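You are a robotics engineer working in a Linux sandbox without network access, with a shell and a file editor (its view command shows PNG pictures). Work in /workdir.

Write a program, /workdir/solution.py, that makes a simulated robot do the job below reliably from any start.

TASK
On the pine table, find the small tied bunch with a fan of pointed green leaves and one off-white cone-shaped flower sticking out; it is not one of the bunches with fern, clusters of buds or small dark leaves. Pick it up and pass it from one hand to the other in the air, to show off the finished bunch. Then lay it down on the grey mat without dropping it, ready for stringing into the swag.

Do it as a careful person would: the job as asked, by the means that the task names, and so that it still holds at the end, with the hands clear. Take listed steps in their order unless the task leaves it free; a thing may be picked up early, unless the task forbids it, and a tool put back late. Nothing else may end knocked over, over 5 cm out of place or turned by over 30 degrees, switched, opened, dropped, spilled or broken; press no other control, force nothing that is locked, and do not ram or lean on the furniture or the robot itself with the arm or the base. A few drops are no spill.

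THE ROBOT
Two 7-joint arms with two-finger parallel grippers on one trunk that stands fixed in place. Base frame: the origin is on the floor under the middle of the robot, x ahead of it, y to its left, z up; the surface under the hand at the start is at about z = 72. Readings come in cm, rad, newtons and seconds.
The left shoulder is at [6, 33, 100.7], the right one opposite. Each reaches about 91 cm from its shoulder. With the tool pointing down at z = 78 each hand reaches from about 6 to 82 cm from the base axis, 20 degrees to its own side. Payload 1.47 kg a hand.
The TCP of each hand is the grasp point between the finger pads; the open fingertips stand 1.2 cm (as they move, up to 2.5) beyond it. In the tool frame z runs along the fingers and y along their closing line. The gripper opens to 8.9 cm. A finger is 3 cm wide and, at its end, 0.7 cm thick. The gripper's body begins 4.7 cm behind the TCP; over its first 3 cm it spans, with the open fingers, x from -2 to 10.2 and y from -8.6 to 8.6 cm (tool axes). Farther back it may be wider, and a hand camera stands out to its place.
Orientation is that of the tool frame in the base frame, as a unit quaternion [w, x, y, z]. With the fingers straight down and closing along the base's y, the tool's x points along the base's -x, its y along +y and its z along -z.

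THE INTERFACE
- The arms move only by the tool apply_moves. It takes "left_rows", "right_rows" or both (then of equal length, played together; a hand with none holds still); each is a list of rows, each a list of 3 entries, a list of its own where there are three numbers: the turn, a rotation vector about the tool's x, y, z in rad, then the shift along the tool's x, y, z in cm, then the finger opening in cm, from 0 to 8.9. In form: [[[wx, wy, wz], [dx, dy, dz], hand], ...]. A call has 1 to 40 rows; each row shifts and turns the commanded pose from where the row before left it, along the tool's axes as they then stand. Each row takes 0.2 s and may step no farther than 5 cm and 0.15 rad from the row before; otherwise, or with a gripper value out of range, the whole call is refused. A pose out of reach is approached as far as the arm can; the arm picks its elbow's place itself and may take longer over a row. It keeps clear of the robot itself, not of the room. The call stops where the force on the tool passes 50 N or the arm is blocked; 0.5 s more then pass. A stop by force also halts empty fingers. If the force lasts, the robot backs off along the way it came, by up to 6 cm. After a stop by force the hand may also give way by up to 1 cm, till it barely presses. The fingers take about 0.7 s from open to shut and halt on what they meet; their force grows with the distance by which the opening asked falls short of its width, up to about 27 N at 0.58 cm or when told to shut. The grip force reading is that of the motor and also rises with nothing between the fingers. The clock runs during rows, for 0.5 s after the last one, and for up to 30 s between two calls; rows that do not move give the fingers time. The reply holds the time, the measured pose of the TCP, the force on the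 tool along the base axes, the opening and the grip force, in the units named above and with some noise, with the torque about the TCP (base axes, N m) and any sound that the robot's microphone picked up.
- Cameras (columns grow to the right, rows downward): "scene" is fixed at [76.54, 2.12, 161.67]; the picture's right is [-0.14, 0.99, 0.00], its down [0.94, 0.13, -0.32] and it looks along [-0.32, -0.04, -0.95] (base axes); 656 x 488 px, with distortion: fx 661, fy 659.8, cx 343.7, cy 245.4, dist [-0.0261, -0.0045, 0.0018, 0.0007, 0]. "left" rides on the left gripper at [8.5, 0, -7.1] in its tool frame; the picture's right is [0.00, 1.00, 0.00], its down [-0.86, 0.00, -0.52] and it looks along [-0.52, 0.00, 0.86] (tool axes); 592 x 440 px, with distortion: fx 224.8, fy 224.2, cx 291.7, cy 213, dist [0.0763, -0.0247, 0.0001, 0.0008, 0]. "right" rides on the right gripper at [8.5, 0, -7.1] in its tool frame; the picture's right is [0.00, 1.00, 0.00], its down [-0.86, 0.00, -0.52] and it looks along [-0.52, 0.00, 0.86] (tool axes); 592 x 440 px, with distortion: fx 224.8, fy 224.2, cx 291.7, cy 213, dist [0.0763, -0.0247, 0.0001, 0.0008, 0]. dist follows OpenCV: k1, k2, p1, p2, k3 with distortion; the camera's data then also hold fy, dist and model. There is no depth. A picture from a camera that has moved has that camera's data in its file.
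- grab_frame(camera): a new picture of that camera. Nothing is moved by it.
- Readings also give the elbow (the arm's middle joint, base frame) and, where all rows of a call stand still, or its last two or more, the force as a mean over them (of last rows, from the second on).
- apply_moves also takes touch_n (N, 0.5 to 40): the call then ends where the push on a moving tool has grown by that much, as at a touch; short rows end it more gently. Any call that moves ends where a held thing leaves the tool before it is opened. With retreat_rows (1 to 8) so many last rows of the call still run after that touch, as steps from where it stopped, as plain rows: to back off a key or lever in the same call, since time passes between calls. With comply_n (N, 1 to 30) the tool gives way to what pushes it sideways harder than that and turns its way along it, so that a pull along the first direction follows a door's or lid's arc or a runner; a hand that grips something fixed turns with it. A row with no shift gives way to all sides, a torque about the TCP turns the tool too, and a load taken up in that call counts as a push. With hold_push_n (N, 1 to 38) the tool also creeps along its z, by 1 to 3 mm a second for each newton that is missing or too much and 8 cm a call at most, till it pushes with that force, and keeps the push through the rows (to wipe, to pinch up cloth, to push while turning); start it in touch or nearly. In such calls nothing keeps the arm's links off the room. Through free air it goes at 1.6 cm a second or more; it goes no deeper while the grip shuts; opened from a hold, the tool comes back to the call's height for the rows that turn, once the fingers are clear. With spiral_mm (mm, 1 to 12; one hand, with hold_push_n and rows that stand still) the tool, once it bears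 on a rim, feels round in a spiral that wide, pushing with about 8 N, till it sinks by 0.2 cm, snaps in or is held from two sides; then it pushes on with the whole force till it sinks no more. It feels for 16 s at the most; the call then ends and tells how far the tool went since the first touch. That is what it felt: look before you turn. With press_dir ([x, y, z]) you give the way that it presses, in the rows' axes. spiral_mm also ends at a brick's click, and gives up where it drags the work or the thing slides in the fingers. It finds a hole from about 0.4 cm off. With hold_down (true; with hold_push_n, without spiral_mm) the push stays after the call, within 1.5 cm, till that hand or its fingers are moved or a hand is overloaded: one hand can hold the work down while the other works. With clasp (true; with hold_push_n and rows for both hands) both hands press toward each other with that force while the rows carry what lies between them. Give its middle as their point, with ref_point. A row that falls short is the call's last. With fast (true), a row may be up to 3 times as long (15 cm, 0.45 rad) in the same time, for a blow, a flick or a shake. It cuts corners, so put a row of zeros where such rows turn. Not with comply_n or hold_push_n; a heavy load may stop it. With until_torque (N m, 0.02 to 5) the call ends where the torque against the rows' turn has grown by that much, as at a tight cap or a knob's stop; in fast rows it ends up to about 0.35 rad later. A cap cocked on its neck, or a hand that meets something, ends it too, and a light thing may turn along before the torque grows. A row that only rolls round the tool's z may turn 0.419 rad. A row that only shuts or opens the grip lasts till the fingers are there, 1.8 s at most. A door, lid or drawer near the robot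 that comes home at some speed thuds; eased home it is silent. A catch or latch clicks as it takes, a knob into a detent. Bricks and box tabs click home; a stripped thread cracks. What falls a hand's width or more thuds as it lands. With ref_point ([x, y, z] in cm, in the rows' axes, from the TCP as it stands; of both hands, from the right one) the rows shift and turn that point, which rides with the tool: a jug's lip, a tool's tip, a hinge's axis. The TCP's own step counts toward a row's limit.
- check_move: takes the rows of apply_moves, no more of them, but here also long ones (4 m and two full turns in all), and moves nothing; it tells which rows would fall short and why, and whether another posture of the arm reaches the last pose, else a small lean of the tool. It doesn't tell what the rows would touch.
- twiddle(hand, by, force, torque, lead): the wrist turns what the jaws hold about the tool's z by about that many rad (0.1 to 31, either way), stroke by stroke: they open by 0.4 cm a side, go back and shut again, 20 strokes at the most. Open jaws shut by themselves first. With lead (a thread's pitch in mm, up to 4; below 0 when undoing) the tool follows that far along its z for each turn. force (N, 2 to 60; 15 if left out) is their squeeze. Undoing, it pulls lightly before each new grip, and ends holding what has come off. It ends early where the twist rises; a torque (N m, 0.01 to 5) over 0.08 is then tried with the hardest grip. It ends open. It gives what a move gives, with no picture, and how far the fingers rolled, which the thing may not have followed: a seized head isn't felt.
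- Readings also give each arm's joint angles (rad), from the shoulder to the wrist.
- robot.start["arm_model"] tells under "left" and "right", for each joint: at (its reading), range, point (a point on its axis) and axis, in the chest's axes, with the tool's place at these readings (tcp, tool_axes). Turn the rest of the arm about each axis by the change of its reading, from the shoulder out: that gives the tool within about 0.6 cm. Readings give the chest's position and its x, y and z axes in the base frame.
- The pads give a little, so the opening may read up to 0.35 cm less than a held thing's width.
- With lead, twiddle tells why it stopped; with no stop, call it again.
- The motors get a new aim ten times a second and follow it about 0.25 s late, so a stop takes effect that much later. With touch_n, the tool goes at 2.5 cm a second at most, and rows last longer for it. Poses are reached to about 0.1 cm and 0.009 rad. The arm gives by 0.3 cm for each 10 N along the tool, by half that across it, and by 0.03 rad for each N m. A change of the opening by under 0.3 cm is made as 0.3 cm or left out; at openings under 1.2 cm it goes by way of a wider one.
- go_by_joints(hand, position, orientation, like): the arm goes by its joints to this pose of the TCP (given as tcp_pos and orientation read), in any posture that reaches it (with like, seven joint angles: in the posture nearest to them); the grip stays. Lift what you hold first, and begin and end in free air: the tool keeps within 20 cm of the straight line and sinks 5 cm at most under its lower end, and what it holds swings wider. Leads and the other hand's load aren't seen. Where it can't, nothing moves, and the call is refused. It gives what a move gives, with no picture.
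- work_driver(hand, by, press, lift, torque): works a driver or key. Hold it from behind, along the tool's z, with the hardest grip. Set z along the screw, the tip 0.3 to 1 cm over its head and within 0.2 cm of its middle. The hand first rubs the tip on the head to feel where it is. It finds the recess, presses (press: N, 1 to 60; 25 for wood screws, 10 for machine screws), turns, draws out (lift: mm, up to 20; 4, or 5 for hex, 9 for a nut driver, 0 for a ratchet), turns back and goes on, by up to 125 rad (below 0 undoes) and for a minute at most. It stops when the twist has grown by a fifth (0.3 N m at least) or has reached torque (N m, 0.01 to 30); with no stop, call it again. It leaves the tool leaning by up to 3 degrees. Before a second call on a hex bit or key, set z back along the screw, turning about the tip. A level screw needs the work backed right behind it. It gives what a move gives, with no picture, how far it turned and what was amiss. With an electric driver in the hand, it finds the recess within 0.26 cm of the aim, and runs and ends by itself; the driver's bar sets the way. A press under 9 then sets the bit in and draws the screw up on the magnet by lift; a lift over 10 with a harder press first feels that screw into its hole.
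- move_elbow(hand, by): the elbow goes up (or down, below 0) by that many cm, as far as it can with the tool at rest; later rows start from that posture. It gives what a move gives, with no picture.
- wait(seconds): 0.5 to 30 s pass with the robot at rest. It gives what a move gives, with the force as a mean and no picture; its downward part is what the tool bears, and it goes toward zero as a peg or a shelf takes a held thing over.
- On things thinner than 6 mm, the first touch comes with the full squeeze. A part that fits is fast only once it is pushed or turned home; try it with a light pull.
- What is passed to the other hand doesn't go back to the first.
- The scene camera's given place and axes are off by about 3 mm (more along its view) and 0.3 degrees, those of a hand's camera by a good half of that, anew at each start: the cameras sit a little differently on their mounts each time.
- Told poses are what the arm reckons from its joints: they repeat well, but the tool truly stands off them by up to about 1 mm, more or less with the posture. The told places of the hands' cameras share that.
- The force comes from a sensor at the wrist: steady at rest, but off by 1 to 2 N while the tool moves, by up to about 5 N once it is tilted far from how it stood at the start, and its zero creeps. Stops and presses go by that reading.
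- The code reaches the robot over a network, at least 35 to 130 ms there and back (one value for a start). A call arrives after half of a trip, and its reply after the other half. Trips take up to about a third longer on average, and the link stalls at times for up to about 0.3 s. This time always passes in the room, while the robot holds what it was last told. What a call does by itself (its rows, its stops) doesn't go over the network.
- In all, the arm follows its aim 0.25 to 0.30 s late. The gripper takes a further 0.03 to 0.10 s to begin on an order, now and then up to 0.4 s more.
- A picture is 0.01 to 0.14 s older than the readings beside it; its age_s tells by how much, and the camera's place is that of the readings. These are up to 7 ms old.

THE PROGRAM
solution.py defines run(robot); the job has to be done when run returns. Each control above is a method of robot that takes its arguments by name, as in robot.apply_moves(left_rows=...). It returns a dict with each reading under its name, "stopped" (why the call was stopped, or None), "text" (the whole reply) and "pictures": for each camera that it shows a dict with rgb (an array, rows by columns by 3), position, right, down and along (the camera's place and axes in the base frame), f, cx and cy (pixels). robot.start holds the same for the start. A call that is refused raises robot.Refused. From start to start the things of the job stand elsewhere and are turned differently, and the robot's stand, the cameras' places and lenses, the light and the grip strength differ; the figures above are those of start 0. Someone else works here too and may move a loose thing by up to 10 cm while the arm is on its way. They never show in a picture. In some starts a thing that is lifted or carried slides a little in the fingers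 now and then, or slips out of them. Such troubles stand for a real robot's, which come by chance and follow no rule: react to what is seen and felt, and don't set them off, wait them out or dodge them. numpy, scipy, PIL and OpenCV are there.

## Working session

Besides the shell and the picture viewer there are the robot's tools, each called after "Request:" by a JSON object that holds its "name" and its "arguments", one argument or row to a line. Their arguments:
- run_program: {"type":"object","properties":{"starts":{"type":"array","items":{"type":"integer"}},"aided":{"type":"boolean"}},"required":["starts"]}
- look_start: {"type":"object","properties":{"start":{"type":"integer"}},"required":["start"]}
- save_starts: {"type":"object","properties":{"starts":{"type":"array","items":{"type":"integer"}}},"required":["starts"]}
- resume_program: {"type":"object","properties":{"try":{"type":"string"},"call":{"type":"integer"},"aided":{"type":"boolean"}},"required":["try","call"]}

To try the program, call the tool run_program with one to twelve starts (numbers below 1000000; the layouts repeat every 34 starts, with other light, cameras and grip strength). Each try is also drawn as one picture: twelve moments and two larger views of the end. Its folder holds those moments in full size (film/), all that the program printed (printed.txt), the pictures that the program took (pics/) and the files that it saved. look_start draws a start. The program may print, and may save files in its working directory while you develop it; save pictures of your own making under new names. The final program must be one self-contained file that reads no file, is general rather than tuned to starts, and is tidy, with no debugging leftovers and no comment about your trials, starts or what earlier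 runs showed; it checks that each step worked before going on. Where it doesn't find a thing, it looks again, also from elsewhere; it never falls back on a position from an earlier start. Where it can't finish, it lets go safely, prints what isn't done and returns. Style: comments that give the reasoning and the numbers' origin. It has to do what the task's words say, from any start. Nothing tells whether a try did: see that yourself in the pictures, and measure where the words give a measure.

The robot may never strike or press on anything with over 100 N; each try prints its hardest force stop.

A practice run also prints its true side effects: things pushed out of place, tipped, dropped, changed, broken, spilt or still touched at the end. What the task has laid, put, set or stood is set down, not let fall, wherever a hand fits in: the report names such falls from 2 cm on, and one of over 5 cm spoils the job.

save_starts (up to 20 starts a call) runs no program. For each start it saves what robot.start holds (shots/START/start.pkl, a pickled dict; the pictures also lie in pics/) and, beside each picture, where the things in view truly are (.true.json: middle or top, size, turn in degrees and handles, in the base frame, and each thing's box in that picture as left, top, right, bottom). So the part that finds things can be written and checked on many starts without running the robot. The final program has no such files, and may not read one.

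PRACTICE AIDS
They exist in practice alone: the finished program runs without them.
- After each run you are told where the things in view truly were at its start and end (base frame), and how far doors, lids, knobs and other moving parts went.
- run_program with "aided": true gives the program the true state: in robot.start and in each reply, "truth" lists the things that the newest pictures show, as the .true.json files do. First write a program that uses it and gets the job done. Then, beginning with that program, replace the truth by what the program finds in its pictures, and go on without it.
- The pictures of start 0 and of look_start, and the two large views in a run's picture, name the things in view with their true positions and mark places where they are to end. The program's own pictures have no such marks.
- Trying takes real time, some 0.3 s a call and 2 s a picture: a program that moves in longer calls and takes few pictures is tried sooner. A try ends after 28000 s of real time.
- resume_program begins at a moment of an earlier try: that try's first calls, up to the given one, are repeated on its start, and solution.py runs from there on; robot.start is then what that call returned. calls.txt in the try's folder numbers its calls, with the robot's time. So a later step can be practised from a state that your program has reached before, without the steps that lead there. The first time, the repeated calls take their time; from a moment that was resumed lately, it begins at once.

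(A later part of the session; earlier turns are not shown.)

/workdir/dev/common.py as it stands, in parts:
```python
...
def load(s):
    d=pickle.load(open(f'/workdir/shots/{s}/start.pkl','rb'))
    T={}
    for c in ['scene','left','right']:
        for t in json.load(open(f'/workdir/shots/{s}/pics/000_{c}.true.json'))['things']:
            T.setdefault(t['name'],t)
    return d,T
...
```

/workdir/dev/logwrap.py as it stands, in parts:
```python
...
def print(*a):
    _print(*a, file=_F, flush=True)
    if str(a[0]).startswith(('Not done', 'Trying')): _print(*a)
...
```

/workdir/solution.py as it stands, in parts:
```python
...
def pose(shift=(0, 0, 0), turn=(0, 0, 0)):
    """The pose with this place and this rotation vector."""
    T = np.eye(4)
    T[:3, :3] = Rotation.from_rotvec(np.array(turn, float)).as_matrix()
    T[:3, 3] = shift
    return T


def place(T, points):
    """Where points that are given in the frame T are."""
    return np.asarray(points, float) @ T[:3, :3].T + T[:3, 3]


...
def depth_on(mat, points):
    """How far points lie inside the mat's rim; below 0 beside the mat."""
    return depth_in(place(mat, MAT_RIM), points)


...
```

Request:
{"name": "run_program", "arguments": {
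  "starts": [32,33,56,62,64,41,42,55,38,60,52,49]
}}

```text
start 32: the program ran to its end; ended at 77 s after 51 calls; force stops 0; side effects: none; picture: runs/029_start32/film.png
truly, at the start (base frame, cm): white hop bunch middle [59.3, -26.4, 72.5], turned 120.0 degrees; silicone glue mat middle [54.5, 19.1, 72.6], turned 135.0 degrees; white hop spray of the white hop bunch middle [56.6, -17.7, 73.2], turned to -1.1 degrees (shut 0.0, open 30.0); willow leaf spray of the white hop bunch middle [61.7, -20.9, 73.0], turned to 0.1 degrees (shut 0.0, open 30.0); main spray of the white hop bunch middle [62.1, -21.5, 72.4], turned to 0.4 degrees (shut 0.0, open 30.0); dark eucalyptus bunch middle [66.8, 25.0, 73.4], turned 135.0 degrees; dark eucalyptus spray of the dark eucalyptus bunch middle [70.1, 28.1, 73.6], turned to -2.0 degrees (shut 0.0, open 30.0); main spray of the dark eucalyptus bunch middle [72.3, 30.5, 72.9], turned to -0.0 degrees (shut 0.0, open 30.0); short piece of twine middle [51.2, -7.3, 72.1]; short fern sprig middle [67.2, -3.5, 72.2], turned 135.0 degrees; bead fern bunch middle [78.2, 16.3, 72.6], turned 135.0 degrees; white bud spray of the bead fern bunch middle [81.5, 21.0, 73.9], turned to -4.5 degrees (shut 0.0, open 30.0); wire nippers middle [84.0, -29.1, 72.5], turned 108.0 degrees; bead fern spray of the bead fern bunch middle [83.9, 19.4, 73.1], turned to -3.1 degrees (shut 0.0, open 30.0); twine offcut middle [78.1, -6.7, 72.1]; nippers handle middle [86.9, -29.1, 72.6], turned to -0.0 degrees (shut 0.0, open 10.0)
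truly, at the end (base frame, cm): white hop bunch middle [55.1, 23.1, 73.4], turned -86.0 degrees; silicone glue mat middle [54.6, 19.0, 72.6], turned 135.0 degrees; main spray of the white hop bunch middle [50.5, 20.0, 73.0], turned to 0.4 degrees (shut 0.0, open 30.0); willow leaf spray of the white hop bunch middle [50.6, 19.3, 73.6], turned to -0.0 degrees (shut 0.0, open 30.0); white hop spray of the white hop bunch middle [53.7, 14.2, 73.7], turned to -1.0 degrees (shut 0.0, open 30.0); dark eucalyptus spray of the dark eucalyptus bunch middle [70.2, 28.0, 73.6], turned to -2.0 degrees (shut 0.0, open 30.0); dark eucalyptus bunch middle [66.9, 24.9, 73.4], turned 135.0 degrees; main spray of the dark eucalyptus bunch middle [72.3, 30.5, 72.9], turned to -0.0 degrees (shut 0.0, open 30.0)
truly, parts that move: white hop spray of the white hop bunch turns from 0 (shut) to 30 (open) degrees: -1.1 at the start, -2.4 to 2 on the way, -1 at the end; willow leaf spray of the white hop bunch turns from 0 (shut) to 30 (open) degrees: 0.1 at the start, -2.3 to 0.1 on the way, -0 at the end; main spray of the white hop bunch turns from 0 (shut) to 30 (open) degrees: 0.4 at the start, -1.3 to 0.4 on the way, 0.4 at the end; dark eucalyptus spray of the dark eucalyptus bunch turns from 0 (shut) to 30 (open) degrees: -2 at the start, -2 to -2 on the way, -2 at the end; main spray of the dark eucalyptus bunch turns from 0 (shut) to 30 (open) degrees: -0 at the start, -0.1 to -0 on the way, -0 at the end; white bud spray of the bead fern bunch turns from 0 (shut) to 30 (open) degrees: -4.5 at the start, -4.5 to -4.5 on the way, -4.5 at the end; bead fern spray of the bead fern bunch turns from 0 (shut) to 30 (open) degrees: -3.1 at the start, -3.1 to -3.1 on the way, -3.1 at the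 end; nippers handle turns from 0 (shut) to 10 (open) degrees: -0 at the start, -0 to -0 on the way, -0 at the end
Done: the bunch was passed from hand to hand and lies on the mat.

start 33: the program ran to its end; ended at 76 s after 51 calls; force stops 0; side effects: none; picture: runs/029_start33/film.png
truly, at the start (base frame, cm): white hop bunch middle [68.2, -21.1, 72.5], turned 83.0 degrees; silicone glue mat middle [54.5, 19.1, 72.6], turned 135.0 degrees; short piece of twine middle [51.2, -7.3, 72.1]; white hop spray of the white hop bunch middle [71.2, -12.6, 73.2], turned to -1.1 degrees (shut 0.0, open 30.0); dark eucalyptus bunch middle [66.8, 25.0, 73.4], turned 135.0 degrees; willow leaf spray of the white hop bunch middle [73.4, -18.2, 73.0], turned to 0.1 degrees (shut 0.0, open 30.0); dark eucalyptus spray of the dark eucalyptus bunch middle [70.1, 28.1, 73.6], turned to -2.0 degrees (shut 0.0, open 30.0); short fern sprig middle [67.2, -3.5, 72.2], turned 135.0 degrees; main spray of the white hop bunch middle [73.4, -18.9, 72.4], turned to 0.4 degrees (shut 0.0, open 30.0); main spray of the dark eucalyptus bunch middle [72.3, 30.5, 72.9], turned to -0.0 degrees (shut 0.0, open 30.0); twine offcut middle [78.1, -6.7, 72.1]; bead fern bunch middle [78.2, 16.3, 72.6], turned 135.0 degrees; white bud spray of the bead fern bunch middle [81.5, 21.0, 73.9], turned to -4.5 degrees (shut 0.0, open 30.0); bead fern spray of the bead fern bunch middle [83.9, 19.4, 73.1], turned to -3.1 degrees (shut 0.0, open 30.0); wire nippers middle [84.0, -29.1, 72.5], turned 108.0 degrees; main spray of the bead fern bunch middle [86.0, 20.5, 72.6], turned to 1.1 degrees (shut 0.0, open 30.0)
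truly, at the end (base frame, cm): white hop bunch middle [54.5, 23.2, 73.4], turned -82.0 degrees; silicone glue mat middle [54.6, 19.0, 72.6], turned 135.0 degrees; main spray of the white hop bunch middle [50.1, 19.7, 73.0], turned to 0.4 degrees (shut 0.0, open 30.0); willow leaf spray of the white hop bunch middle [50.2, 19.0, 73.6], turned to -0.1 degrees (shut 0.0, open 30.0); white hop spray of the white hop bunch middle [53.7, 14.1, 73.7], turned to -0.9 degrees (shut 0.0, open 30.0); dark eucalyptus spray of the dark eucalyptus bunch middle [70.2, 28.0, 73.6], turned to -2.0 degrees (shut 0.0, open 30.0); dark eucalyptus bunch middle [66.9, 24.9, 73.4], turned 136.0 degrees; main spray of the dark eucalyptus bunch middle [72.2, 30.5, 72.9], turned to -0.0 degrees (shut 0.0, open 30.0)
truly, parts that move: white hop spray of the white hop bunch turns from 0 (shut) to 30 (open) degrees: -1.1 at the start, -2.6 to 2 on the way, -0.9 at the end; willow leaf spray of the white hop bunch turns from 0 (shut) to 30 (open) degrees: 0.1 at the start, -2.3 to 0.1 on the way, -0.1 at the end; dark eucalyptus spray of the dark eucalyptus bunch turns from 0 (shut) to 30 (open) degrees: -2 at the start, -2 to -2 on the way, -2 at the end; main spray of the white hop bunch turns from 0 (shut) to 30 (open) degrees: 0.4 at the start, -1.3 to 0.4 on the way, 0.4 at the end; main spray of the dark eucalyptus bunch turns from 0 (shut) to 30 (open) degrees: -0 at the start, -0.1 to -0 on the way, -0 at the end; white bud spray of the bead fern bunch turns from 0 (shut) to 30 (open) degrees: -4.5 at the start, -4.5 to -4.5 on the way, -4.5 at the end; bead fern spray of the bead fern bunch turns from 0 (shut) to 30 (open) degrees: -3.1 at the start, -3.1 to -3.1 on the way, -3.1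 at the end; main spray of the bead fern bunch turns from 0 (shut) to 30 (open) degrees: 1.1 at the start, 1.1 to 1.1 on the way, 1.1 at the end
Done: the bunch was passed from hand to hand and lies on the mat.

start 56: the program ran to its end; ended at 76 s after 52 calls; force stops 0; side effects: none; picture: runs/029_start56/film.png
truly, at the start (base frame, cm): white hop bunch middle [61.2, -27.2, 72.6], turned -175.0 degrees; silicone glue mat middle [54.5, 19.1, 72.6], turned 135.0 degrees; white hop spray of the white hop bunch middle [52.2, -26.1, 72.6], turned to -2.4 degrees (shut 0.0, open 30.0); willow leaf spray of the white hop bunch middle [57.2, -22.8, 73.0], turned to -0.3 degrees (shut 0.0, open 30.0); main spray of the white hop bunch middle [58.0, -22.6, 72.6], turned to 2.0 degrees (shut 0.0, open 30.0); short piece of twine middle [51.2, -7.3, 72.1]; short fern sprig middle [67.2, -3.5, 72.2], turned 135.0 degrees; dark eucalyptus bunch middle [66.8, 25.0, 73.4], turned 135.0 degrees; dark eucalyptus spray of the dark eucalyptus bunch middle [70.1, 28.1, 73.6], turned to -2.0 degrees (shut 0.0, open 30.0); wire nippers middle [84.0, -29.1, 72.5], turned 108.0 degrees; twine offcut middle [78.1, -6.7, 72.1]; main spray of the dark eucalyptus bunch middle [72.3, 30.5, 72.9], turned to -0.0 degrees (shut 0.0, open 30.0); nippers handle middle [86.9, -29.1, 72.6], turned to -0.0 degrees (shut 0.0, open 10.0); bead fern bunch middle [78.2, 16.3, 72.6], turned 135.0 degrees
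truly, at the end (base frame, cm): white hop bunch middle [54.7, 23.0, 73.4], turned -84.0 degrees; silicone glue mat middle [54.6, 19.0, 72.6], turned 135.0 degrees; main spray of the white hop bunch middle [50.2, 19.7, 73.0], turned to 0.4 degrees (shut 0.0, open 30.0); willow leaf spray of the white hop bunch middle [50.3, 19.0, 73.6], turned to 0.1 degrees (shut 0.0, open 30.0); white hop spray of the white hop bunch middle [53.5, 14.0, 73.7], turned to -1.0 degrees (shut 0.0, open 30.0); dark eucalyptus spray of the dark eucalyptus bunch middle [70.2, 28.0, 73.6], turned to -2.0 degrees (shut 0.0, open 30.0); dark eucalyptus bunch middle [66.9, 24.9, 73.4], turned 136.0 degrees; main spray of the dark eucalyptus bunch middle [72.3, 30.5, 72.9], turned to -0.0 degrees (shut 0.0, open 30.0)
truly, parts that move: white hop spray of the white hop bunch turns from 0 (shut) to 30 (open) degrees: -2.4 at the start, -2.6 to 2 on the way, -1 at the end; willow leaf spray of the white hop bunch turns from 0 (shut) to 30 (open) degrees: -0.3 at the start, -2.3 to 0.1 on the way, 0.1 at the end; main spray of the white hop bunch turns from 0 (shut) to 30 (open) degrees: 2 at the start, -1.3 to 2 on the way, 0.4 at the end; dark eucalyptus spray of the dark eucalyptus bunch turns from 0 (shut) to 30 (open) degrees: -2 at the start, -2 to -2 on the way, -2 at the end; main spray of the dark eucalyptus bunch turns from 0 (shut) to 30 (open) degrees: -0 at the start, -0.1 to -0 on the way, -0 at the end; nippers handle turns from 0 (shut) to 10 (open) degrees: -0 at the start, -0 to -0 on the way, -0 at the end; white bud spray of the bead fern bunch turns from 0 (shut) to 30 (open) degrees: -4.5 at the start, -4.5 to -4.5 on the way, -4.5 at the end; bead fern spray of the bead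 fern bunch turns from 0 (shut) to 30 (open) degrees: -3.1 at the start, -3.1 to -3.1 on the way, -3.1 at the end
Done: the bunch was passed from hand to hand and lies on the mat.

start 62: the program ran to its end; ended at 75 s after 52 calls; force stops 0; side effects: none; picture: runs/029_start62/film.png
truly, at the start (base frame, cm): white hop bunch middle [86.6, -18.0, 72.5], turned -108.0 degrees; silicone glue mat middle [65.1, 15.6, 72.6], turned 135.0 degrees; short piece of twine middle [61.8, -10.8, 72.1]; dark eucalyptus bunch middle [77.4, 21.4, 73.4], turned 135.0 degrees; dark eucalyptus spray of the dark eucalyptus bunch middle [80.7, 24.5, 73.6], turned to -2.0 degrees (shut 0.0, open 30.0); main spray of the dark eucalyptus bunch middle [82.9, 27.0, 72.9], turned to -0.0 degrees (shut 0.0, open 30.0); bead fern bunch middle [88.8, 12.7, 72.6], turned 135.0 degrees; short fern sprig middle [77.8, -7.1, 72.2], turned 135.0 degrees; white bud spray of the bead fern bunch middle [92.1, 17.5, 73.9], turned to -4.5 degrees (shut 0.0, open 30.0)
truly, at the end (base frame, cm): white hop bunch middle [65.5, 19.8, 73.4], turned -83.0 degrees; silicone glue mat middle [65.2, 15.5, 72.6], turned 135.0 degrees; willow leaf spray of the white hop bunch middle [61.2, 15.7, 73.6], turned to -0.2 degrees (shut 0.0, open 30.0); main spray of the white hop bunch middle [61.1, 16.4, 73.1], turned to 0.5 degrees (shut 0.0, open 30.0); short piece of twine middle [61.8, -10.8, 72.1]; white hop spray of the white hop bunch middle [64.7, 10.8, 73.7], turned to -0.8 degrees (shut 0.0, open 30.0)
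truly, parts that move: dark eucalyptus spray of the dark eucalyptus bunch turns from 0 (shut) to 30 (open) degrees: -2 at the start, -2 to -2 on the way, -2 at the end; main spray of the dark eucalyptus bunch turns from 0 (shut) to 30 (open) degrees: -0 at the start, -0.1 to -0 on the way, -0 at the end; white bud spray of the bead fern bunch turns from 0 (shut) to 30 (open) degrees: -4.5 at the start, -4.5 to -4.5 on the way, -4.5 at the end; white hop spray of the white hop bunch turns from 0 (shut) to 30 (open) degrees: -1.1 at the start, -2.5 to 2 on the way, -0.8 at the end; willow leaf spray of the white hop bunch turns from 0 (shut) to 30 (open) degrees: 0.1 at the start, -2.3 to 0.1 on the way, -0.2 at the end; main spray of the white hop bunch turns from 0 (shut) to 30 (open) degrees: 0.4 at the start, -1.3 to 0.5 on the way, 0.5 at the end; nippers handle turns from 0 (shut) to 10 (open) degrees: -0 at the start, -0 to -0 on the way, -0 at the end; leaf rosette of the leaf rosette bunch turns from 0 (shut) to 30 (open) degrees: -1 at the start, -1 to -1 on the way, -1 at the end
Done: the bunch was passed from hand to hand and lies on the mat.

start 64: the program ran to its end; ended at 104 s after 73 calls; force stops 0; side effects: none; picture: runs/029_start64/film.png
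truly, at the start (base frame, cm): white hop bunch middle [65.6, -17.1, 72.5], turned -17.0 degrees; silicone glue mat middle [54.5, 19.1, 72.6], turned 135.0 degrees; short piece of twine middle [51.2, -7.3, 72.1]; dark eucalyptus bunch middle [66.8, 25.0, 73.4], turned 135.0 degrees; dark eucalyptus spray of the dark eucalyptus bunch middle [70.1, 28.1, 73.6], turned to -2.0 degrees (shut 0.0, open 30.0); main spray of the dark eucalyptus bunch middle [72.3, 30.5, 72.9], turned to -0.0 degrees (shut 0.0, open 30.0); main spray of the white hop bunch middle [66.9, -22.6, 72.4], turned to 0.4 degrees (shut 0.0, open 30.0); willow leaf spray of the white hop bunch middle [67.6, -22.7, 73.0], turned to 0.1 degrees (shut 0.0, open 30.0); short fern sprig middle [67.2, -3.5, 72.2], turned 135.0 degrees; white hop spray of the white hop bunch middle [73.5, -21.6, 73.2], turned to -1.1 degrees (shut 0.0, open 30.0); white bud spray of the bead fern bunch middle [81.5, 21.0, 73.9], turned to -4.5 degrees (shut 0.0, open 30.0); bead fern bunch middle [78.2, 16.3, 72.6], turned 135.0 degrees
truly, at the end (base frame, cm): white hop bunch middle [54.6, 23.2, 73.4], turned -82.0 degrees; silicone glue mat middle [54.6, 19.1, 72.6], turned 135.0 degrees; main spray of the white hop bunch middle [50.2, 19.7, 73.0], turned to 0.4 degrees (shut 0.0, open 30.0); willow leaf spray of the white hop bunch middle [50.4, 19.0, 73.6], turned to -0.0 degrees (shut 0.0, open 30.0); white hop spray of the white hop bunch middle [53.8, 14.1, 73.7], turned to -1.0 degrees (shut 0.0, open 30.0); dark eucalyptus spray of the dark eucalyptus bunch middle [70.2, 28.1, 73.6], turned to -2.0 degrees (shut 0.0, open 30.0); dark eucalyptus bunch middle [66.9, 24.9, 73.4], turned 135.0 degrees; main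 spray of the dark eucalyptus bunch middle [72.3, 30.5, 72.9], turned to -0.0 degrees (shut 0.0, open 30.0)
truly, parts that move: dark eucalyptus spray of the dark eucalyptus bunch turns from 0 (shut) to 30 (open) degrees: -2 at the start, -2 to -2 on the way, -2 at the end; main spray of the dark eucalyptus bunch turns from 0 (shut) to 30 (open) degrees: -0 at the start, -0.1 to -0 on the way, -0 at the end; main spray of the white hop bunch turns from 0 (shut) to 30 (open) degrees: 0.4 at the start, -1.3 to 0.4 on the way, 0.4 at the end; willow leaf spray of the white hop bunch turns from 0 (shut) to 30 (open) degrees: 0.1 at the start, -2.3 to 0.1 on the way, -0 at the end; white hop spray of the white hop bunch turns from 0 (shut) to 30 (open) degrees: -1.1 at the start, -2.5 to 2.8 on the way, -1 at the end; white bud spray of the bead fern bunch turns from 0 (shut) to 30 (open) degrees: -4.5 at the start, -4.5 to -4.5 on the way, -4.5 at the end; nippers handle turns from 0 (shut) to 10 (open) degrees: -0 at the start, -0 to -0 on the way, -0 at the end; leaf rosette of the leaf rosette bunch turns from 0 (shut) to 30 (open) degrees: -1 at the start, -1 to -1 on the way, -1 at the end
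Done: the bunch was passed from hand to hand and lies on the mat.

start 41: the program ran to its end; ended at 113 s after 74 calls; force stops 0; side effects: none; picture: runs/029_start41/film.png
truly, at the start (base frame, cm): white hop bunch middle [24.5, -48.9, 72.5], turned 115.0 degrees; silicone glue mat middle [52.0, -20.0, 72.6], turned 90.0 degrees; dark eucalyptus bunch middle [64.9, -24.6, 73.4], turned 90.0 degrees; dark eucalyptus spray of the dark eucalyptus bunch middle [69.4, -24.7, 73.6], turned to -2.0 degrees (shut 0.0, open 30.0); main spray of the dark eucalyptus bunch middle [72.7, -24.5, 72.9], turned to -0.0 degrees (shut 0.0, open 30.0); short piece of twine middle [31.1, -36.3, 72.1]; green florist wire middle [23.7, -98.0, 72.1]; wire nippers middle [38.8, -75.0, 72.5], turned 63.0 degrees; bead fern bunch middle [66.8, -38.8, 72.6], turned 90.0 degrees; white bud spray of the bead fern bunch middle [72.5, -37.7, 73.9], turned to -4.5 degrees (shut 0.0, open 30.0); twine tie middle [29.0, -98.4, 72.1]; nippers handle middle [40.9, -77.0, 72.6], turned to -0.0 degrees (shut 0.0, open 10.0)
truly, at the end (base frame, cm): white hop bunch middle [50.2, -15.8, 73.1], turned -38.0 degrees; silicone glue mat middle [52.0, -20.0, 72.6], turned 90.0 degrees; wire nippers middle [38.8, -75.0, 72.5], turned 63.0 degrees; nippers handle middle [40.9, -77.0, 72.6], turned to -0.0 degrees (shut 0.0, open 10.0); twine offcut middle [50.5, -54.9, 72.1]; short fern sprig middle [45.0, -45.0, 72.2], turned 90.0 degrees; short piece of twine middle [31.1, -36.4, 72.1]; leaf rosette of the leaf rosette bunch middle [52.9, -82.8, 74.9], turned to -1.0 degrees (shut 0.0, open 30.0); snowberry bunch middle [59.7, -67.9, 73.0], turned 90.0 degrees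; white bud spray of the snowberry bunch middle [62.1, -70.8, 73.9], turned to 0.5 degrees (shut 0.0, open 30.0); second white bud spray of the snowberry bunch middle [63.6, -68.6, 74.3], turned to -3.8 degrees (shut 0.0, open 30.0); leaf rosette bunch middle [50.2, -81.1, 73.1], turned 90.0 degrees
truly, parts that move: dark eucalyptus spray of the dark eucalyptus bunch turns from 0 (shut) to 30 (open) degrees: -2 at the start, -2 to -2 on the way, -2 at the end; main spray of the dark eucalyptus bunch turns from 0 (shut) to 30 (open) degrees: -0 at the start, -0 to -0 on the way, -0 at the end; white bud spray of the bead fern bunch turns from 0 (shut) to 30 (open) degrees: -4.5 at the start, -4.5 to -4.5 on the way, -4.5 at the end; nippers handle turns from 0 (shut) to 10 (open) degrees: -0 at the start, -0 to -0 on the way, -0 at the end; white hop spray of the white hop bunch turns from 0 (shut) to 30 (open) degrees: -1.3 at the start, -2.5 to 2 on the way, -0.8 at the end; willow leaf spray of the white hop bunch turns from 0 (shut) to 30 (open) degrees: 0 at the start, -2.3 to 0 on the way, -0.3 at the end; main spray of the white hop bunch turns from 0 (shut) to 30 (open) degrees: 0.7 at the start, -1.3 to 0.7 on the way, 0.4 at the end; bead fern spray of the bead fern bunch turns from 0 (shut) to 30 (open) degrees: -3.1 at the start, -3.1 to -3.1 on the way, -3.1 at the end
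Done: the bunch was passed from hand to hand and lies on the mat.

start 42: the program ran to its end; ended at 106 s after 74 calls; force stops 0; side effects: none; picture: runs/029_start42/film.png
truly, at the start (base frame, cm): white hop bunch middle [76.3, -9.4, 72.5], turned 50.0 degrees; silicone glue mat middle [54.5, 26.2, 72.6], turned 135.0 degrees; main spray of the white hop bunch middle [81.8, -10.3, 72.4], turned to 0.4 degrees (shut 0.0, open 30.0); willow leaf spray of the white hop bunch middle [82.2, -9.7, 73.0], turned to 0.1 degrees (shut 0.0, open 30.0); short piece of twine middle [51.2, -0.2, 72.1]; short fern sprig middle [67.2, 3.5, 72.2], turned 135.0 degrees; wire nippers middle [84.0, -22.1, 72.5], turned 108.0 degrees; twine offcut middle [78.1, 0.4, 72.1]; white hop spray of the white hop bunch middle [83.5, -3.8, 73.2], turned to -1.1 degrees (shut 0.0, open 30.0); nippers handle middle [86.9, -22.0, 72.6], turned to -0.0 degrees (shut 0.0, open 10.0); dark eucalyptus bunch middle [66.8, 32.0, 73.4], turned 135.0 degrees; dark eucalyptus spray of the dark eucalyptus bunch middle [70.1, 35.2, 73.6], turned to -2.0 degrees (shut 0.0, open 30.0); main spray of the dark eucalyptus bunch middle [72.3, 37.6, 72.9], turned to -0.0 degrees (shut 0.0, open 30.0); snowberry bunch middle [93.8, -2.3, 73.0], turned 135.0 degrees; bead fern bunch middle [78.2, 23.3, 72.6], turned 135.0 degrees; leaf rosette of the leaf rosette bunch middle [99.5, -17.6, 74.9], turned to -1.0 degrees (shut 0.0, open 30.0)
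truly, at the end (base frame, cm): white hop bunch middle [54.9, 30.4, 73.4], turned -86.0 degrees; silicone glue mat middle [54.6, 26.1, 72.6], turned 135.0 degrees; willow leaf spray of the white hop bunch middle [50.4, 26.5, 73.6], turned to 0.0 degrees (shut 0.0, open 30.0); main spray of the white hop bunch middle [50.3, 27.2, 73.0], turned to 0.4 degrees (shut 0.0, open 30.0); white hop spray of the white hop bunch middle [53.6, 21.4, 73.7], turned to -1.0 degrees (shut 0.0, open 30.0); dark eucalyptus bunch middle [66.9, 32.0, 73.4], turned 135.0 degrees; dark eucalyptus spray of the dark eucalyptus bunch middle [70.2, 35.1, 73.6], turned to -2.0 degrees (shut 0.0, open 30.0); main spray of the dark eucalyptus bunch middle [72.3, 37.6, 72.9], turned to -0.0 degrees (shut 0.0, open 30.0)
truly, parts that move: main spray of the white hop bunch turns from 0 (shut) to 30 (open) degrees: 0.4 at the start, -1.3 to 0.5 on the way, 0.4 at the end; willow leaf spray of the white hop bunch turns from 0 (shut) to 30 (open) degrees: 0.1 at the start, -2.3 to 0.1 on the way, 0 at the end; white hop spray of the white hop bunch turns from 0 (shut) to 30 (open) degrees: -1.1 at the start, -2.6 to 2 on the way, -1 at the end; nippers handle turns from 0 (shut) to 10 (open) degrees: -0 at the start, -0 to -0 on the way, -0 at the end; dark eucalyptus spray of the dark eucalyptus bunch turns from 0 (shut) to 30 (open) degrees: -2 at the start, -2 to -2 on the way, -2 at the end; main spray of the dark eucalyptus bunch turns from 0 (shut) to 30 (open) degrees: -0 at the start, -0.1 to -0 on the way, -0 at the end; leaf rosette of the leaf rosette bunch turns from 0 (shut) to 30 (open) degrees: -1 at the start, -1 to -1 on the way, -1 at the end; second white bud spray of the snowberry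 bunch turns from 0 (shut) to 30 (open) degrees: -3.8 at the start, -3.8 to -3.8 on the way, -3.8 at the end
Done: the bunch was passed from hand to hand and lies on the mat.

start 55: the program ran to its end; ended at 99 s after 73 calls; force stops 0; side effects: none; picture: runs/029_start55/film.png
truly, at the start (base frame, cm): white hop bunch middle [72.3, -32.7, 72.5], turned -44.0 degrees; silicone glue mat middle [54.5, 19.1, 72.6], turned 135.0 degrees; dark eucalyptus bunch middle [66.8, 25.0, 73.4], turned 135.0 degrees; dark eucalyptus spray of the dark eucalyptus bunch middle [70.1, 28.1, 73.6], turned to -2.0 degrees (shut 0.0, open 30.0); main spray of the dark eucalyptus bunch middle [72.3, 30.5, 72.9], turned to -0.0 degrees (shut 0.0, open 30.0); white bud spray of the bead fern bunch middle [81.5, 21.0, 73.9], turned to -4.5 degrees (shut 0.0, open 30.0); bead fern bunch middle [78.2, 16.3, 72.6], turned 135.0 degrees; short piece of twine middle [51.2, -7.3, 72.1]; bead fern spray of the bead fern bunch middle [83.9, 19.4, 73.1], turned to -3.1 degrees (shut 0.0, open 30.0); main spray of the bead fern bunch middle [86.0, 20.5, 72.6], turned to 1.1 degrees (shut 0.0, open 30.0); short fern sprig middle [67.2, -3.5, 72.2], turned 135.0 degrees; main spray of the white hop bunch middle [71.0, -38.2, 72.4], turned to 0.8 degrees (shut 0.0, open 30.0); willow leaf spray of the white hop bunch middle [71.6, -38.7, 72.9], turned to -0.4 degrees (shut 0.0, open 30.0); twine offcut middle [78.1, -6.7, 72.1]; white hop spray of the white hop bunch middle [77.4, -40.3, 73.2], turned to -0.7 degrees (shut 0.0, open 30.0)
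truly, at the end (base frame, cm): white hop bunch middle [54.7, 23.4, 73.4], turned -83.0 degrees; silicone glue mat middle [54.6, 19.1, 72.6], turned 135.0 degrees; main spray of the white hop bunch middle [50.3, 20.0, 73.0], turned to 0.4 degrees (shut 0.0, open 30.0); willow leaf spray of the white hop bunch middle [50.4, 19.3, 73.6], turned to 0.0 degrees (shut 0.0, open 30.0); white hop spray of the white hop bunch middle [53.7, 14.3, 73.7], turned to -1.0 degrees (shut 0.0, open 30.0); dark eucalyptus spray of the dark eucalyptus bunch middle [70.2, 28.1, 73.6], turned to -2.0 degrees (shut 0.0, open 30.0); dark eucalyptus bunch middle [66.9, 24.9, 73.4], turned 135.0 degrees; main spray of the dark eucalyptus bunch middle [72.3, 30.5, 72.9], turned to -0.0 degrees (shut 0.0, open 30.0)
truly, parts that move: dark eucalyptus spray of the dark eucalyptus bunch turns from 0 (shut) to 30 (open) degrees: -2 at the start, -2 to -2 on the way, -2 at the end; main spray of the dark eucalyptus bunch turns from 0 (shut) to 30 (open) degrees: -0 at the start, -0.1 to -0 on the way, -0 at the end; white bud spray of the bead fern bunch turns from 0 (shut) to 30 (open) degrees: -4.5 at the start, -4.5 to -4.5 on the way, -4.5 at the end; bead fern spray of the bead fern bunch turns from 0 (shut) to 30 (open) degrees: -3.1 at the start, -3.1 to -3.1 on the way, -3.1 at the end; main spray of the bead fern bunch turns from 0 (shut) to 30 (open) degrees: 1.1 at the start, 1.1 to 1.1 on the way, 1.1 at the end; main spray of the white hop bunch turns from 0 (shut) to 30 (open) degrees: 0.8 at the start, -1.3 to 0.9 on the way, 0.4 at the end; willow leaf spray of the white hop bunch turns from 0 (shut) to 30 (open) degrees: -0.4 at the start, -2.3 to -0 on the way, 0 at the end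; white hop spray of the white hop bunch turns from 0 (shut) to 30 (open) degrees: -0.7 at the start, -2.6 to 2.1 on the way, -1 at the end
Done: the bunch was passed from hand to hand and lies on the mat.

start 38: the program ran to its end; ended at 74 s after 52 calls; force stops 0; side effects: none; picture: runs/029_start38/film.png
truly, at the start (base frame, cm): white hop bunch middle [70.6, -24.6, 72.5], turned -93.0 degrees; silicone glue mat middle [58.0, 22.6, 72.6], turned 135.0 degrees; dark eucalyptus bunch middle [70.3, 28.5, 73.4], turned 135.0 degrees; dark eucalyptus spray of the dark eucalyptus bunch middle [73.7, 31.6, 73.6], turned to -2.0 degrees (shut 0.0, open 30.0); main spray of the dark eucalyptus bunch middle [75.8, 34.0, 72.9], turned to -0.0 degrees (shut 0.0, open 30.0); bead fern bunch middle [81.7, 19.8, 72.6], turned 135.0 degrees; white bud spray of the bead fern bunch middle [85.0, 24.6, 73.9], turned to -4.5 degrees (shut 0.0, open 30.0); short fern sprig middle [70.7, 0.0, 72.2], turned 135.0 degrees; short piece of twine middle [54.7, -3.7, 72.1]; bead fern spray of the bead fern bunch middle [87.4, 23.0, 73.1], turned to -3.1 degrees (shut 0.0, open 30.0); main spray of the bead fern bunch middle [89.5, 24.1, 72.6], turned to 1.1 degrees (shut 0.0, open 30.0); twine offcut middle [81.6, -3.1, 72.1]
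truly, at the end (base frame, cm): white hop bunch middle [57.8, 27.1, 73.4], turned -78.0 degrees; silicone glue mat middle [58.1, 22.6, 72.6], turned 135.0 degrees; willow leaf spray of the white hop bunch middle [53.9, 22.6, 73.6], turned to 0.1 degrees (shut 0.0, open 30.0); main spray of the white hop bunch middle [53.7, 23.3, 73.0], turned to 0.4 degrees (shut 0.0, open 30.0); white hop spray of the white hop bunch middle [57.6, 18.0, 73.7], turned to -1.0 degrees (shut 0.0, open 30.0); dark eucalyptus bunch middle [70.4, 28.4, 73.4], turned 135.0 degrees; dark eucalyptus spray of the dark eucalyptus bunch middle [73.7, 31.6, 73.6], turned to -2.0 degrees (shut 0.0, open 30.0)
truly, parts that move: dark eucalyptus spray of the dark eucalyptus bunch turns from 0 (shut) to 30 (open) degrees: -2 at the start, -2 to -2 on the way, -2 at the end; main spray of the dark eucalyptus bunch turns from 0 (shut) to 30 (open) degrees: -0 at the start, -0.1 to -0 on the way, -0 at the end; white bud spray of the bead fern bunch turns from 0 (shut) to 30 (open) degrees: -4.5 at the start, -4.5 to -4.5 on the way, -4.5 at the end; bead fern spray of the bead fern bunch turns from 0 (shut) to 30 (open) degrees: -3.1 at the start, -3.1 to -3.1 on the way, -3.1 at the end; main spray of the bead fern bunch turns from 0 (shut) to 30 (open) degrees: 1.1 at the start, 1.1 to 1.1 on the way, 1.1 at the end; white hop spray of the white hop bunch turns from 0 (shut) to 30 (open) degrees: -1 at the start, -2.5 to 2 on the way, -1 at the end; willow leaf spray of the white hop bunch turns from 0 (shut) to 30 (open) degrees: -0.6 at the start, -2.3 to 0.1 on the way, 0.1 at the end; main spray of the white hop bunch turns from 0 (shut) to 30 (open) degrees: 1.4 at the start, -1.3 to 1.4 on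 the way, 0.4 at the end
Done: the bunch was passed from hand to hand and lies on the mat.

start 60: the program ran to its end; ended at 74 s after 51 calls; force stops 0; side effects: none; picture: runs/029_start60/film.png
truly, at the start (base frame, cm): white hop bunch middle [61.7, -11.0, 72.5], turned 55.0 degrees; silicone glue mat middle [58.0, 22.6, 72.6], turned 135.0 degrees; willow leaf spray of the white hop bunch middle [67.7, -10.8, 73.0], turned to 0.1 degrees (shut 0.0, open 30.0); main spray of the white hop bunch middle [67.3, -11.4, 72.4], turned to 0.3 degrees (shut 0.0, open 30.0); white hop spray of the white hop bunch middle [68.4, -4.8, 73.2], turned to -0.8 degrees (shut 0.0, open 30.0); short piece of twine middle [54.7, -3.7, 72.1]; short fern sprig middle [70.7, 0.0, 72.2], turned 135.0 degrees; twine offcut middle [81.6, -3.1, 72.1]; wire nippers middle [87.5, -25.6, 72.5], turned 108.0 degrees; dark eucalyptus bunch middle [70.3, 28.5, 73.4], turned 135.0 degrees; nippers handle middle [90.4, -25.5, 72.6], turned to -0.0 degrees (shut 0.0, open 10.0); dark eucalyptus spray of the dark eucalyptus bunch middle [73.7, 31.6, 73.6], turned to -2.0 degrees (shut 0.0, open 30.0); main spray of the dark eucalyptus bunch middle [75.8, 34.0, 72.9], turned to -0.0 degrees (shut 0.0, open 30.0); snowberry bunch middle [97.4, -5.8, 73.0], turned 135.0 degrees
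truly, at the end (base frame, cm): white hop bunch middle [58.8, 18.2, 73.1], turned 100.0 degrees; silicone glue mat middle [58.0, 22.6, 72.6], turned 135.0 degrees
truly, parts that move: willow leaf spray of the white hop bunch turns from 0 (shut) to 30 (open) degrees: 0.1 at the start, -2.3 to 0.1 on the way, -0.2 at the end; main spray of the white hop bunch turns from 0 (shut) to 30 (open) degrees: 0.3 at the start, -1.3 to 0.4 on the way, 0.4 at the end; white hop spray of the white hop bunch turns from 0 (shut) to 30 (open) degrees: -0.8 at the start, -2.6 to 2 on the way, -0.9 at the end; nippers handle turns from 0 (shut) to 10 (open) degrees: -0 at the start, -0 to -0 on the way, -0 at the end; dark eucalyptus spray of the dark eucalyptus bunch turns from 0 (shut) to 30 (open) degrees: -2 at the start, -2 to -2 on the way, -2 at the end; main spray of the dark eucalyptus bunch turns from 0 (shut) to 30 (open) degrees: -0 at the start, -0 to -0 on the way, -0 at the end; second white bud spray of the snowberry bunch turns from 0 (shut) to 30 (open) degrees: -3.8 at the start, -3.8 to -3.8 on the way, -3.8 at the end; white bud spray of the bead fern bunch turns from 0 (shut) to 30 (open) degrees: -4.5 at the start, -4.5 to -4.5 on the way, -4.5 at the end
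Done: the bunch was passed from hand to hand and lies on the mat.

start 52: the program ran to its end; ended at 83 s after 53 calls; force stops 0; side effects: none; picture: runs/029_start52/film.png
truly, at the start (base frame, cm): white hop bunch middle [87.1, -24.7, 72.5], turned 133.0 degrees; silicone glue mat middle [65.1, 15.6, 72.6], turned 135.0 degrees
truly, at the end (base frame, cm): white hop bunch middle [65.1, 19.8, 73.4], turned -81.0 degrees; silicone glue mat middle [65.2, 15.5, 72.6], turned 135.0 degrees; willow leaf spray of the white hop bunch middle [61.0, 15.5, 73.6], turned to 0.1 degrees (shut 0.0, open 30.0); main spray of the white hop bunch middle [60.8, 16.2, 73.0], turned to 0.5 degrees (shut 0.0, open 30.0); short piece of twine middle [61.8, -10.8, 72.1]; white hop spray of the white hop bunch middle [64.5, 10.7, 73.7], turned to -1.0 degrees (shut 0.0, open 30.0)
truly, parts that move: white hop spray of the white hop bunch turns from 0 (shut) to 30 (open) degrees: -1.1 at the start, -2.6 to 2.2 on the way, -1 at the end; willow leaf spray of the white hop bunch turns from 0 (shut) to 30 (open) degrees: 0.1 at the start, -2.3 to 0.2 on the way, 0.1 at the end; main spray of the white hop bunch turns from 0 (shut) to 30 (open) degrees: 0.4 at the start, -1.3 to 0.5 on the way, 0.5 at the end; nippers handle turns from 0 (shut) to 10 (open) degrees: -0 at the start, -0 to -0 on the way, -0 at the end; second white bud spray of the snowberry bunch turns from 0 (shut) to 30 (open) degrees: -3.8 at the start, -3.8 to -3.8 on the way, -3.8 at the end; white bud spray of the snowberry bunch turns from 0 (shut) to 30 (open) degrees: 0.5 at the start, 0.5 to 0.5 on the way, 0.5 at the end; main spray of the snowberry bunch turns from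 0 (shut) to 30 (open) degrees: 0.4 at the start, 0.4 to 0.4 on the way, 0.4 at the end; leaf rosette of the leaf rosette bunch turns from 0 (shut) to 30 (open) degrees: -1 at the start, -1 to -1 on the way, -1 at the end
Done: the bunch was passed from hand to hand and lies on the mat.

start 49: the program ran to its end; ended at 76 s after 52 calls; force stops 0; side effects: none; picture: runs/029_start49/film.png
truly, at the start (base frame, cm): white hop bunch middle [66.8, -20.8, 72.5], turned 66.0 degrees; silicone glue mat middle [58.0, 22.6, 72.6], turned 135.0 degrees; short piece of twine middle [54.7, -3.7, 72.1]; willow leaf spray of the white hop bunch middle [72.6, -19.5, 73.0], turned to 0.1 degrees (shut 0.0, open 30.0); main spray of the white hop bunch middle [72.3, -20.2, 72.4], turned to 0.4 degrees (shut 0.0, open 30.0); white hop spray of the white hop bunch middle [72.2, -13.5, 73.2], turned to -1.1 degrees (shut 0.0, open 30.0); short fern sprig middle [70.7, 0.0, 72.2], turned 135.0 degrees; dark eucalyptus bunch middle [70.3, 28.5, 73.4], turned 135.0 degrees; dark eucalyptus spray of the dark eucalyptus bunch middle [73.7, 31.6, 73.6], turned to -2.0 degrees (shut 0.0, open 30.0)
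truly, at the end (base frame, cm): white hop bunch middle [58.1, 26.9, 73.4], turned -81.0 degrees; silicone glue mat middle [58.1, 22.6, 72.6], turned 135.0 degrees; willow leaf spray of the white hop bunch middle [53.9, 22.7, 73.6], turned to 0.1 degrees (shut 0.0, open 30.0); main spray of the white hop bunch middle [53.8, 23.4, 73.0], turned to 0.4 degrees (shut 0.0, open 30.0); white hop spray of the white hop bunch middle [57.5, 17.8, 73.7], turned to -1.0 degrees (shut 0.0, open 30.0); dark eucalyptus bunch middle [70.4, 28.4, 73.4], turned 135.0 degrees; dark eucalyptus spray of the dark eucalyptus bunch middle [73.7, 31.6, 73.6], turned to -2.0 degrees (shut 0.0, open 30.0)
truly, parts that move: willow leaf spray of the white hop bunch turns from 0 (shut) to 30 (open) degrees: 0.1 at the start, -2.3 to 0.2 on the way, 0.1 at the end; main spray of the white hop bunch turns from 0 (shut) to 30 (open) degrees: 0.4 at the start, -1.3 to 0.4 on the way, 0.4 at the end; white hop spray of the white hop bunch turns from 0 (shut) to 30 (open) degrees: -1.1 at the start, -2.5 to 2 on the way, -1 at the end; dark eucalyptus spray of the dark eucalyptus bunch turns from 0 (shut) to 30 (open) degrees: -2 at the start, -2 to -2 on the way, -2 at the end; nippers handle turns from 0 (shut) to 10 (open) degrees: -0 at the start, -0 to -0 on the way, -0 at the end; second white bud spray of the snowberry bunch turns from 0 (shut) to 30 (open) degrees: -3.8 at the start, -3.8 to -3.8 on the way, -3.8 at the end; white bud spray of the snowberry bunch turns from 0 (shut) to 30 (open) degrees: 0.5 at the start, 0.5 to 0.5 on the way, 0.5 at the end; leaf rosette of the leaf rosette bunch turns from 0 (shut) to 30 (open) degrees: -1 at the start, -1 to -1 on the way, -1 at the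 end
Done: the bunch was passed from hand to hand and lies on the mat.
```

```bash
cd /workdir; ls runs/029_start32/film; python - <<'E'
from PIL import Image, ImageDraw
import glob,json,numpy as np
S=[32,33,56,62,64,41,42,55,38,60,52,49]
mat={32:(54.6,19),33:(54.6,19),56:(54.6,19),62:(65.2,15.5),64:(54.6,19.1),41:(52,-20),42:(54.6,26.1),55:(54.6,19.1),38:(58.1,22.6),60:(58,22.6),52:(65.2,15.5),49:(58.1,22.6)}
tie={32:(55.1,23.1,-86),33:(54.5,23.2,-82),56:(54.7,23,-84),62:(65.5,19.8,-83),64:(54.6,23.2,-82),41:(50.2,-15.8,-38),42:(54.9,30.4,-86),55:(54.7,23.4,-83),38:(57.8,27.1,-78),60:(58.8,18.2,100),52:(65.1,19.8,-81),49:(58.1,26.9,-81)}
import importlib.util
sp=importlib.util.spec_from_file_location('s','solution.py'); m=importlib.util.module_from_spec(sp); sp.loader.exec_module(m)
W=Image.new('RGB',(1280,960))
for i,s in enumerate(S):
    f=sorted(glob.glob(f'runs/029_start{s}/pics/*_scene.png'))[-1]; c=json.load(open(f[:-3]+'json'))
    p=np.array([*mat[s],72.6])-c['position']; u=c['cx']+c['f']*(p@c['right'])/(p@c['along']); v=c['cy']+c['f']*(p@c['down'])/(p@c['along'])
    im=Image.open(f).crop((int(u-125),int(v-125),int(u+125),int(v+125))).resize((320,320),Image.LANCZOS); ImageDraw.Draw(im).text((5,5),str(s),fill='yellow'); W.paste(im,(i%4*320,i//4*320))
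    M=m.pose((*mat[s],72.6),np.radians(90 if s==41 else 135)*m.UP); B=m.pose((*tie[s][:2],73.3),np.radians(tie[s][2])*m.UP)
    print(s,'least margin inside the mat: %.1f cm'%m.depth_on(M,m.place(B,m.RIM)).min(), '| retries:',open(f'runs/029_start{s}/printed.txt').read().count('Trying'))
W.save('view/end029.png')
E
```

```text
00_0s.png
01_8s.png
02_19s.png
03_29s.png
04_35s.png
05_42s.png
06_53s.png
07_56s.png
08_61s.png
09_67s.png
10_77s.png
11_77s.png
32 least margin inside the mat: 2.2 cm | retries: 0
33 least margin inside the mat: 2.0 cm | retries: 0
56 least margin inside the mat: 2.1 cm | retries: 0
62 least margin inside the mat: 2.0 cm | retries: 0
64 least margin inside the mat: 1.8 cm | retries: 0
41 least margin inside the mat: 1.9 cm | retries: 0
42 least margin inside the mat: 2.2 cm | retries: 0
55 least margin inside the mat: 2.1 cm | retries: 0
38 least margin inside the mat: 1.6 cm | retries: 0
60 least margin inside the mat: 1.6 cm | retries: 0
52 least margin inside the mat: 1.9 cm | retries: 0
49 least margin inside the mat: 1.8 cm | retries: 0
```

View /workdir/view/end029.png

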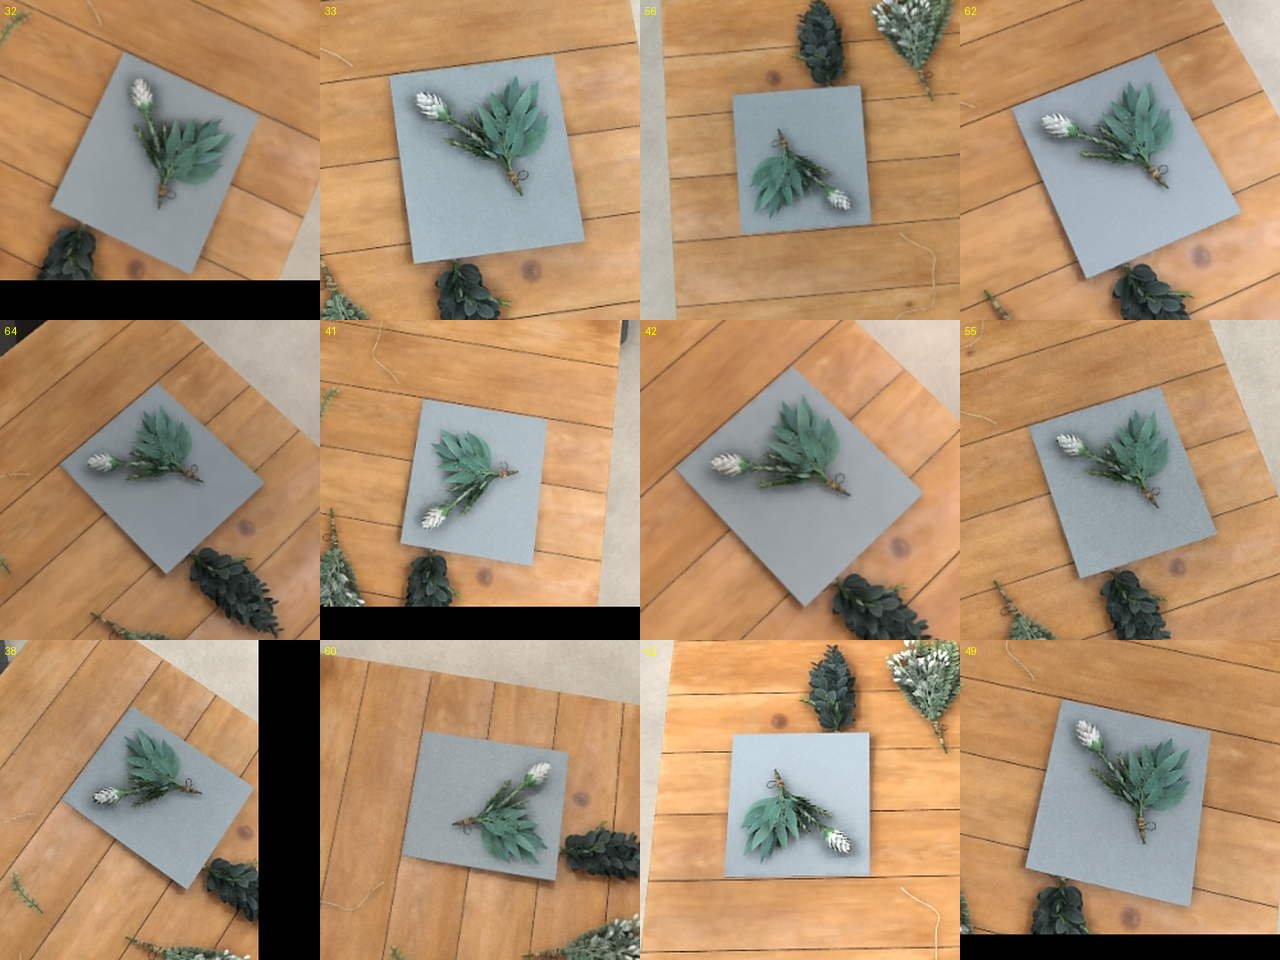

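View /workdir/runs/029_start33/film.png

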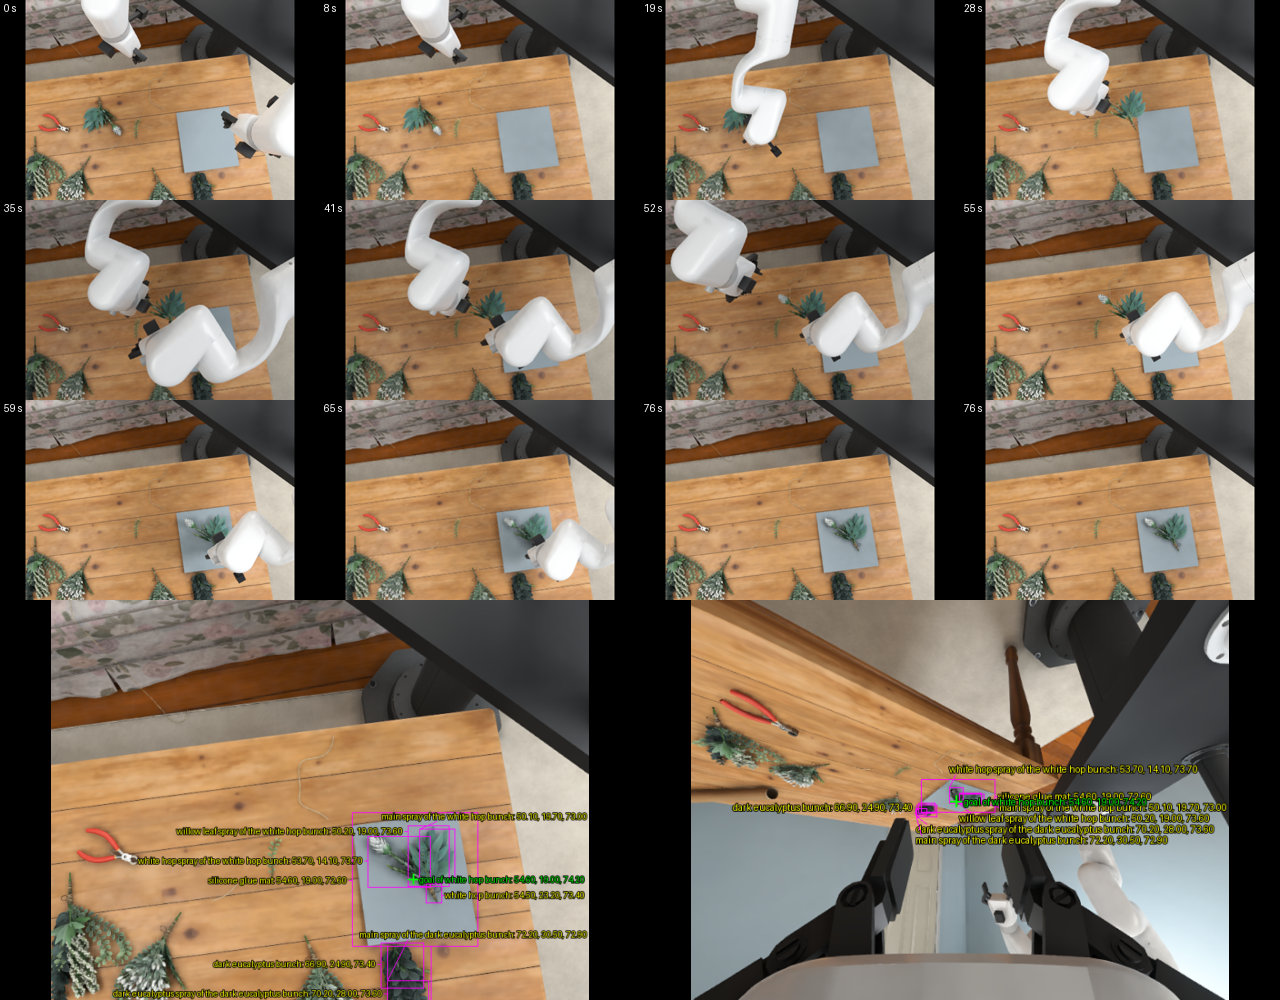

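```bash
cd /workdir; python - <<'E'
from PIL import Image, ImageDraw
import glob,json,numpy as np
S=[32,33,56,62,64,41,42,55,38,60,52,49]
W=Image.new('RGB',(1500,1120))
for i,s in enumerate(S):
    fs=sorted(glob.glob(f'runs/029_start{s}/pics/*.png'))
    sc=[k for k,f in enumerate(fs) if f.endswith('_scene.png') and k>2]
    # the three sighting pictures of one hand come right before the first look round after the pass
    k=next(k for k in sc if len({f.split('_')[-1] for f in fs[k-3:k]})==1 and k>=8 and int(fs[k].split('/')[-1][:3])-int(fs[k-1].split('/')[-1][:3])>8 and json.load(open(fs[k-1][:-3]+'json'))['position'][2]>90)
    rec=fs[k-1].split('_')[-1]; after=next(f for f in fs[k:] if f.endswith(rec))
    for j,f in enumerate((fs[k-2],after)):
        im=Image.open(f).crop((146,30,446,366)).resize((250,280),Image.LANCZOS); c=json.load(open(f[:-3]+'json'))
        ImageDraw.Draw(im).text((4,4),'%d %s %s'%(s,rec[:-4],('before','after')[j]),fill='yellow'); W.paste(im,((i%3*2+j)*250,i//3*280))
W.save('view/pass029.png')
E
cmp solution.py dev/final_v2.py && cmp solution.py runs/029_start49/solution.py && echo same
```

```text
same
```

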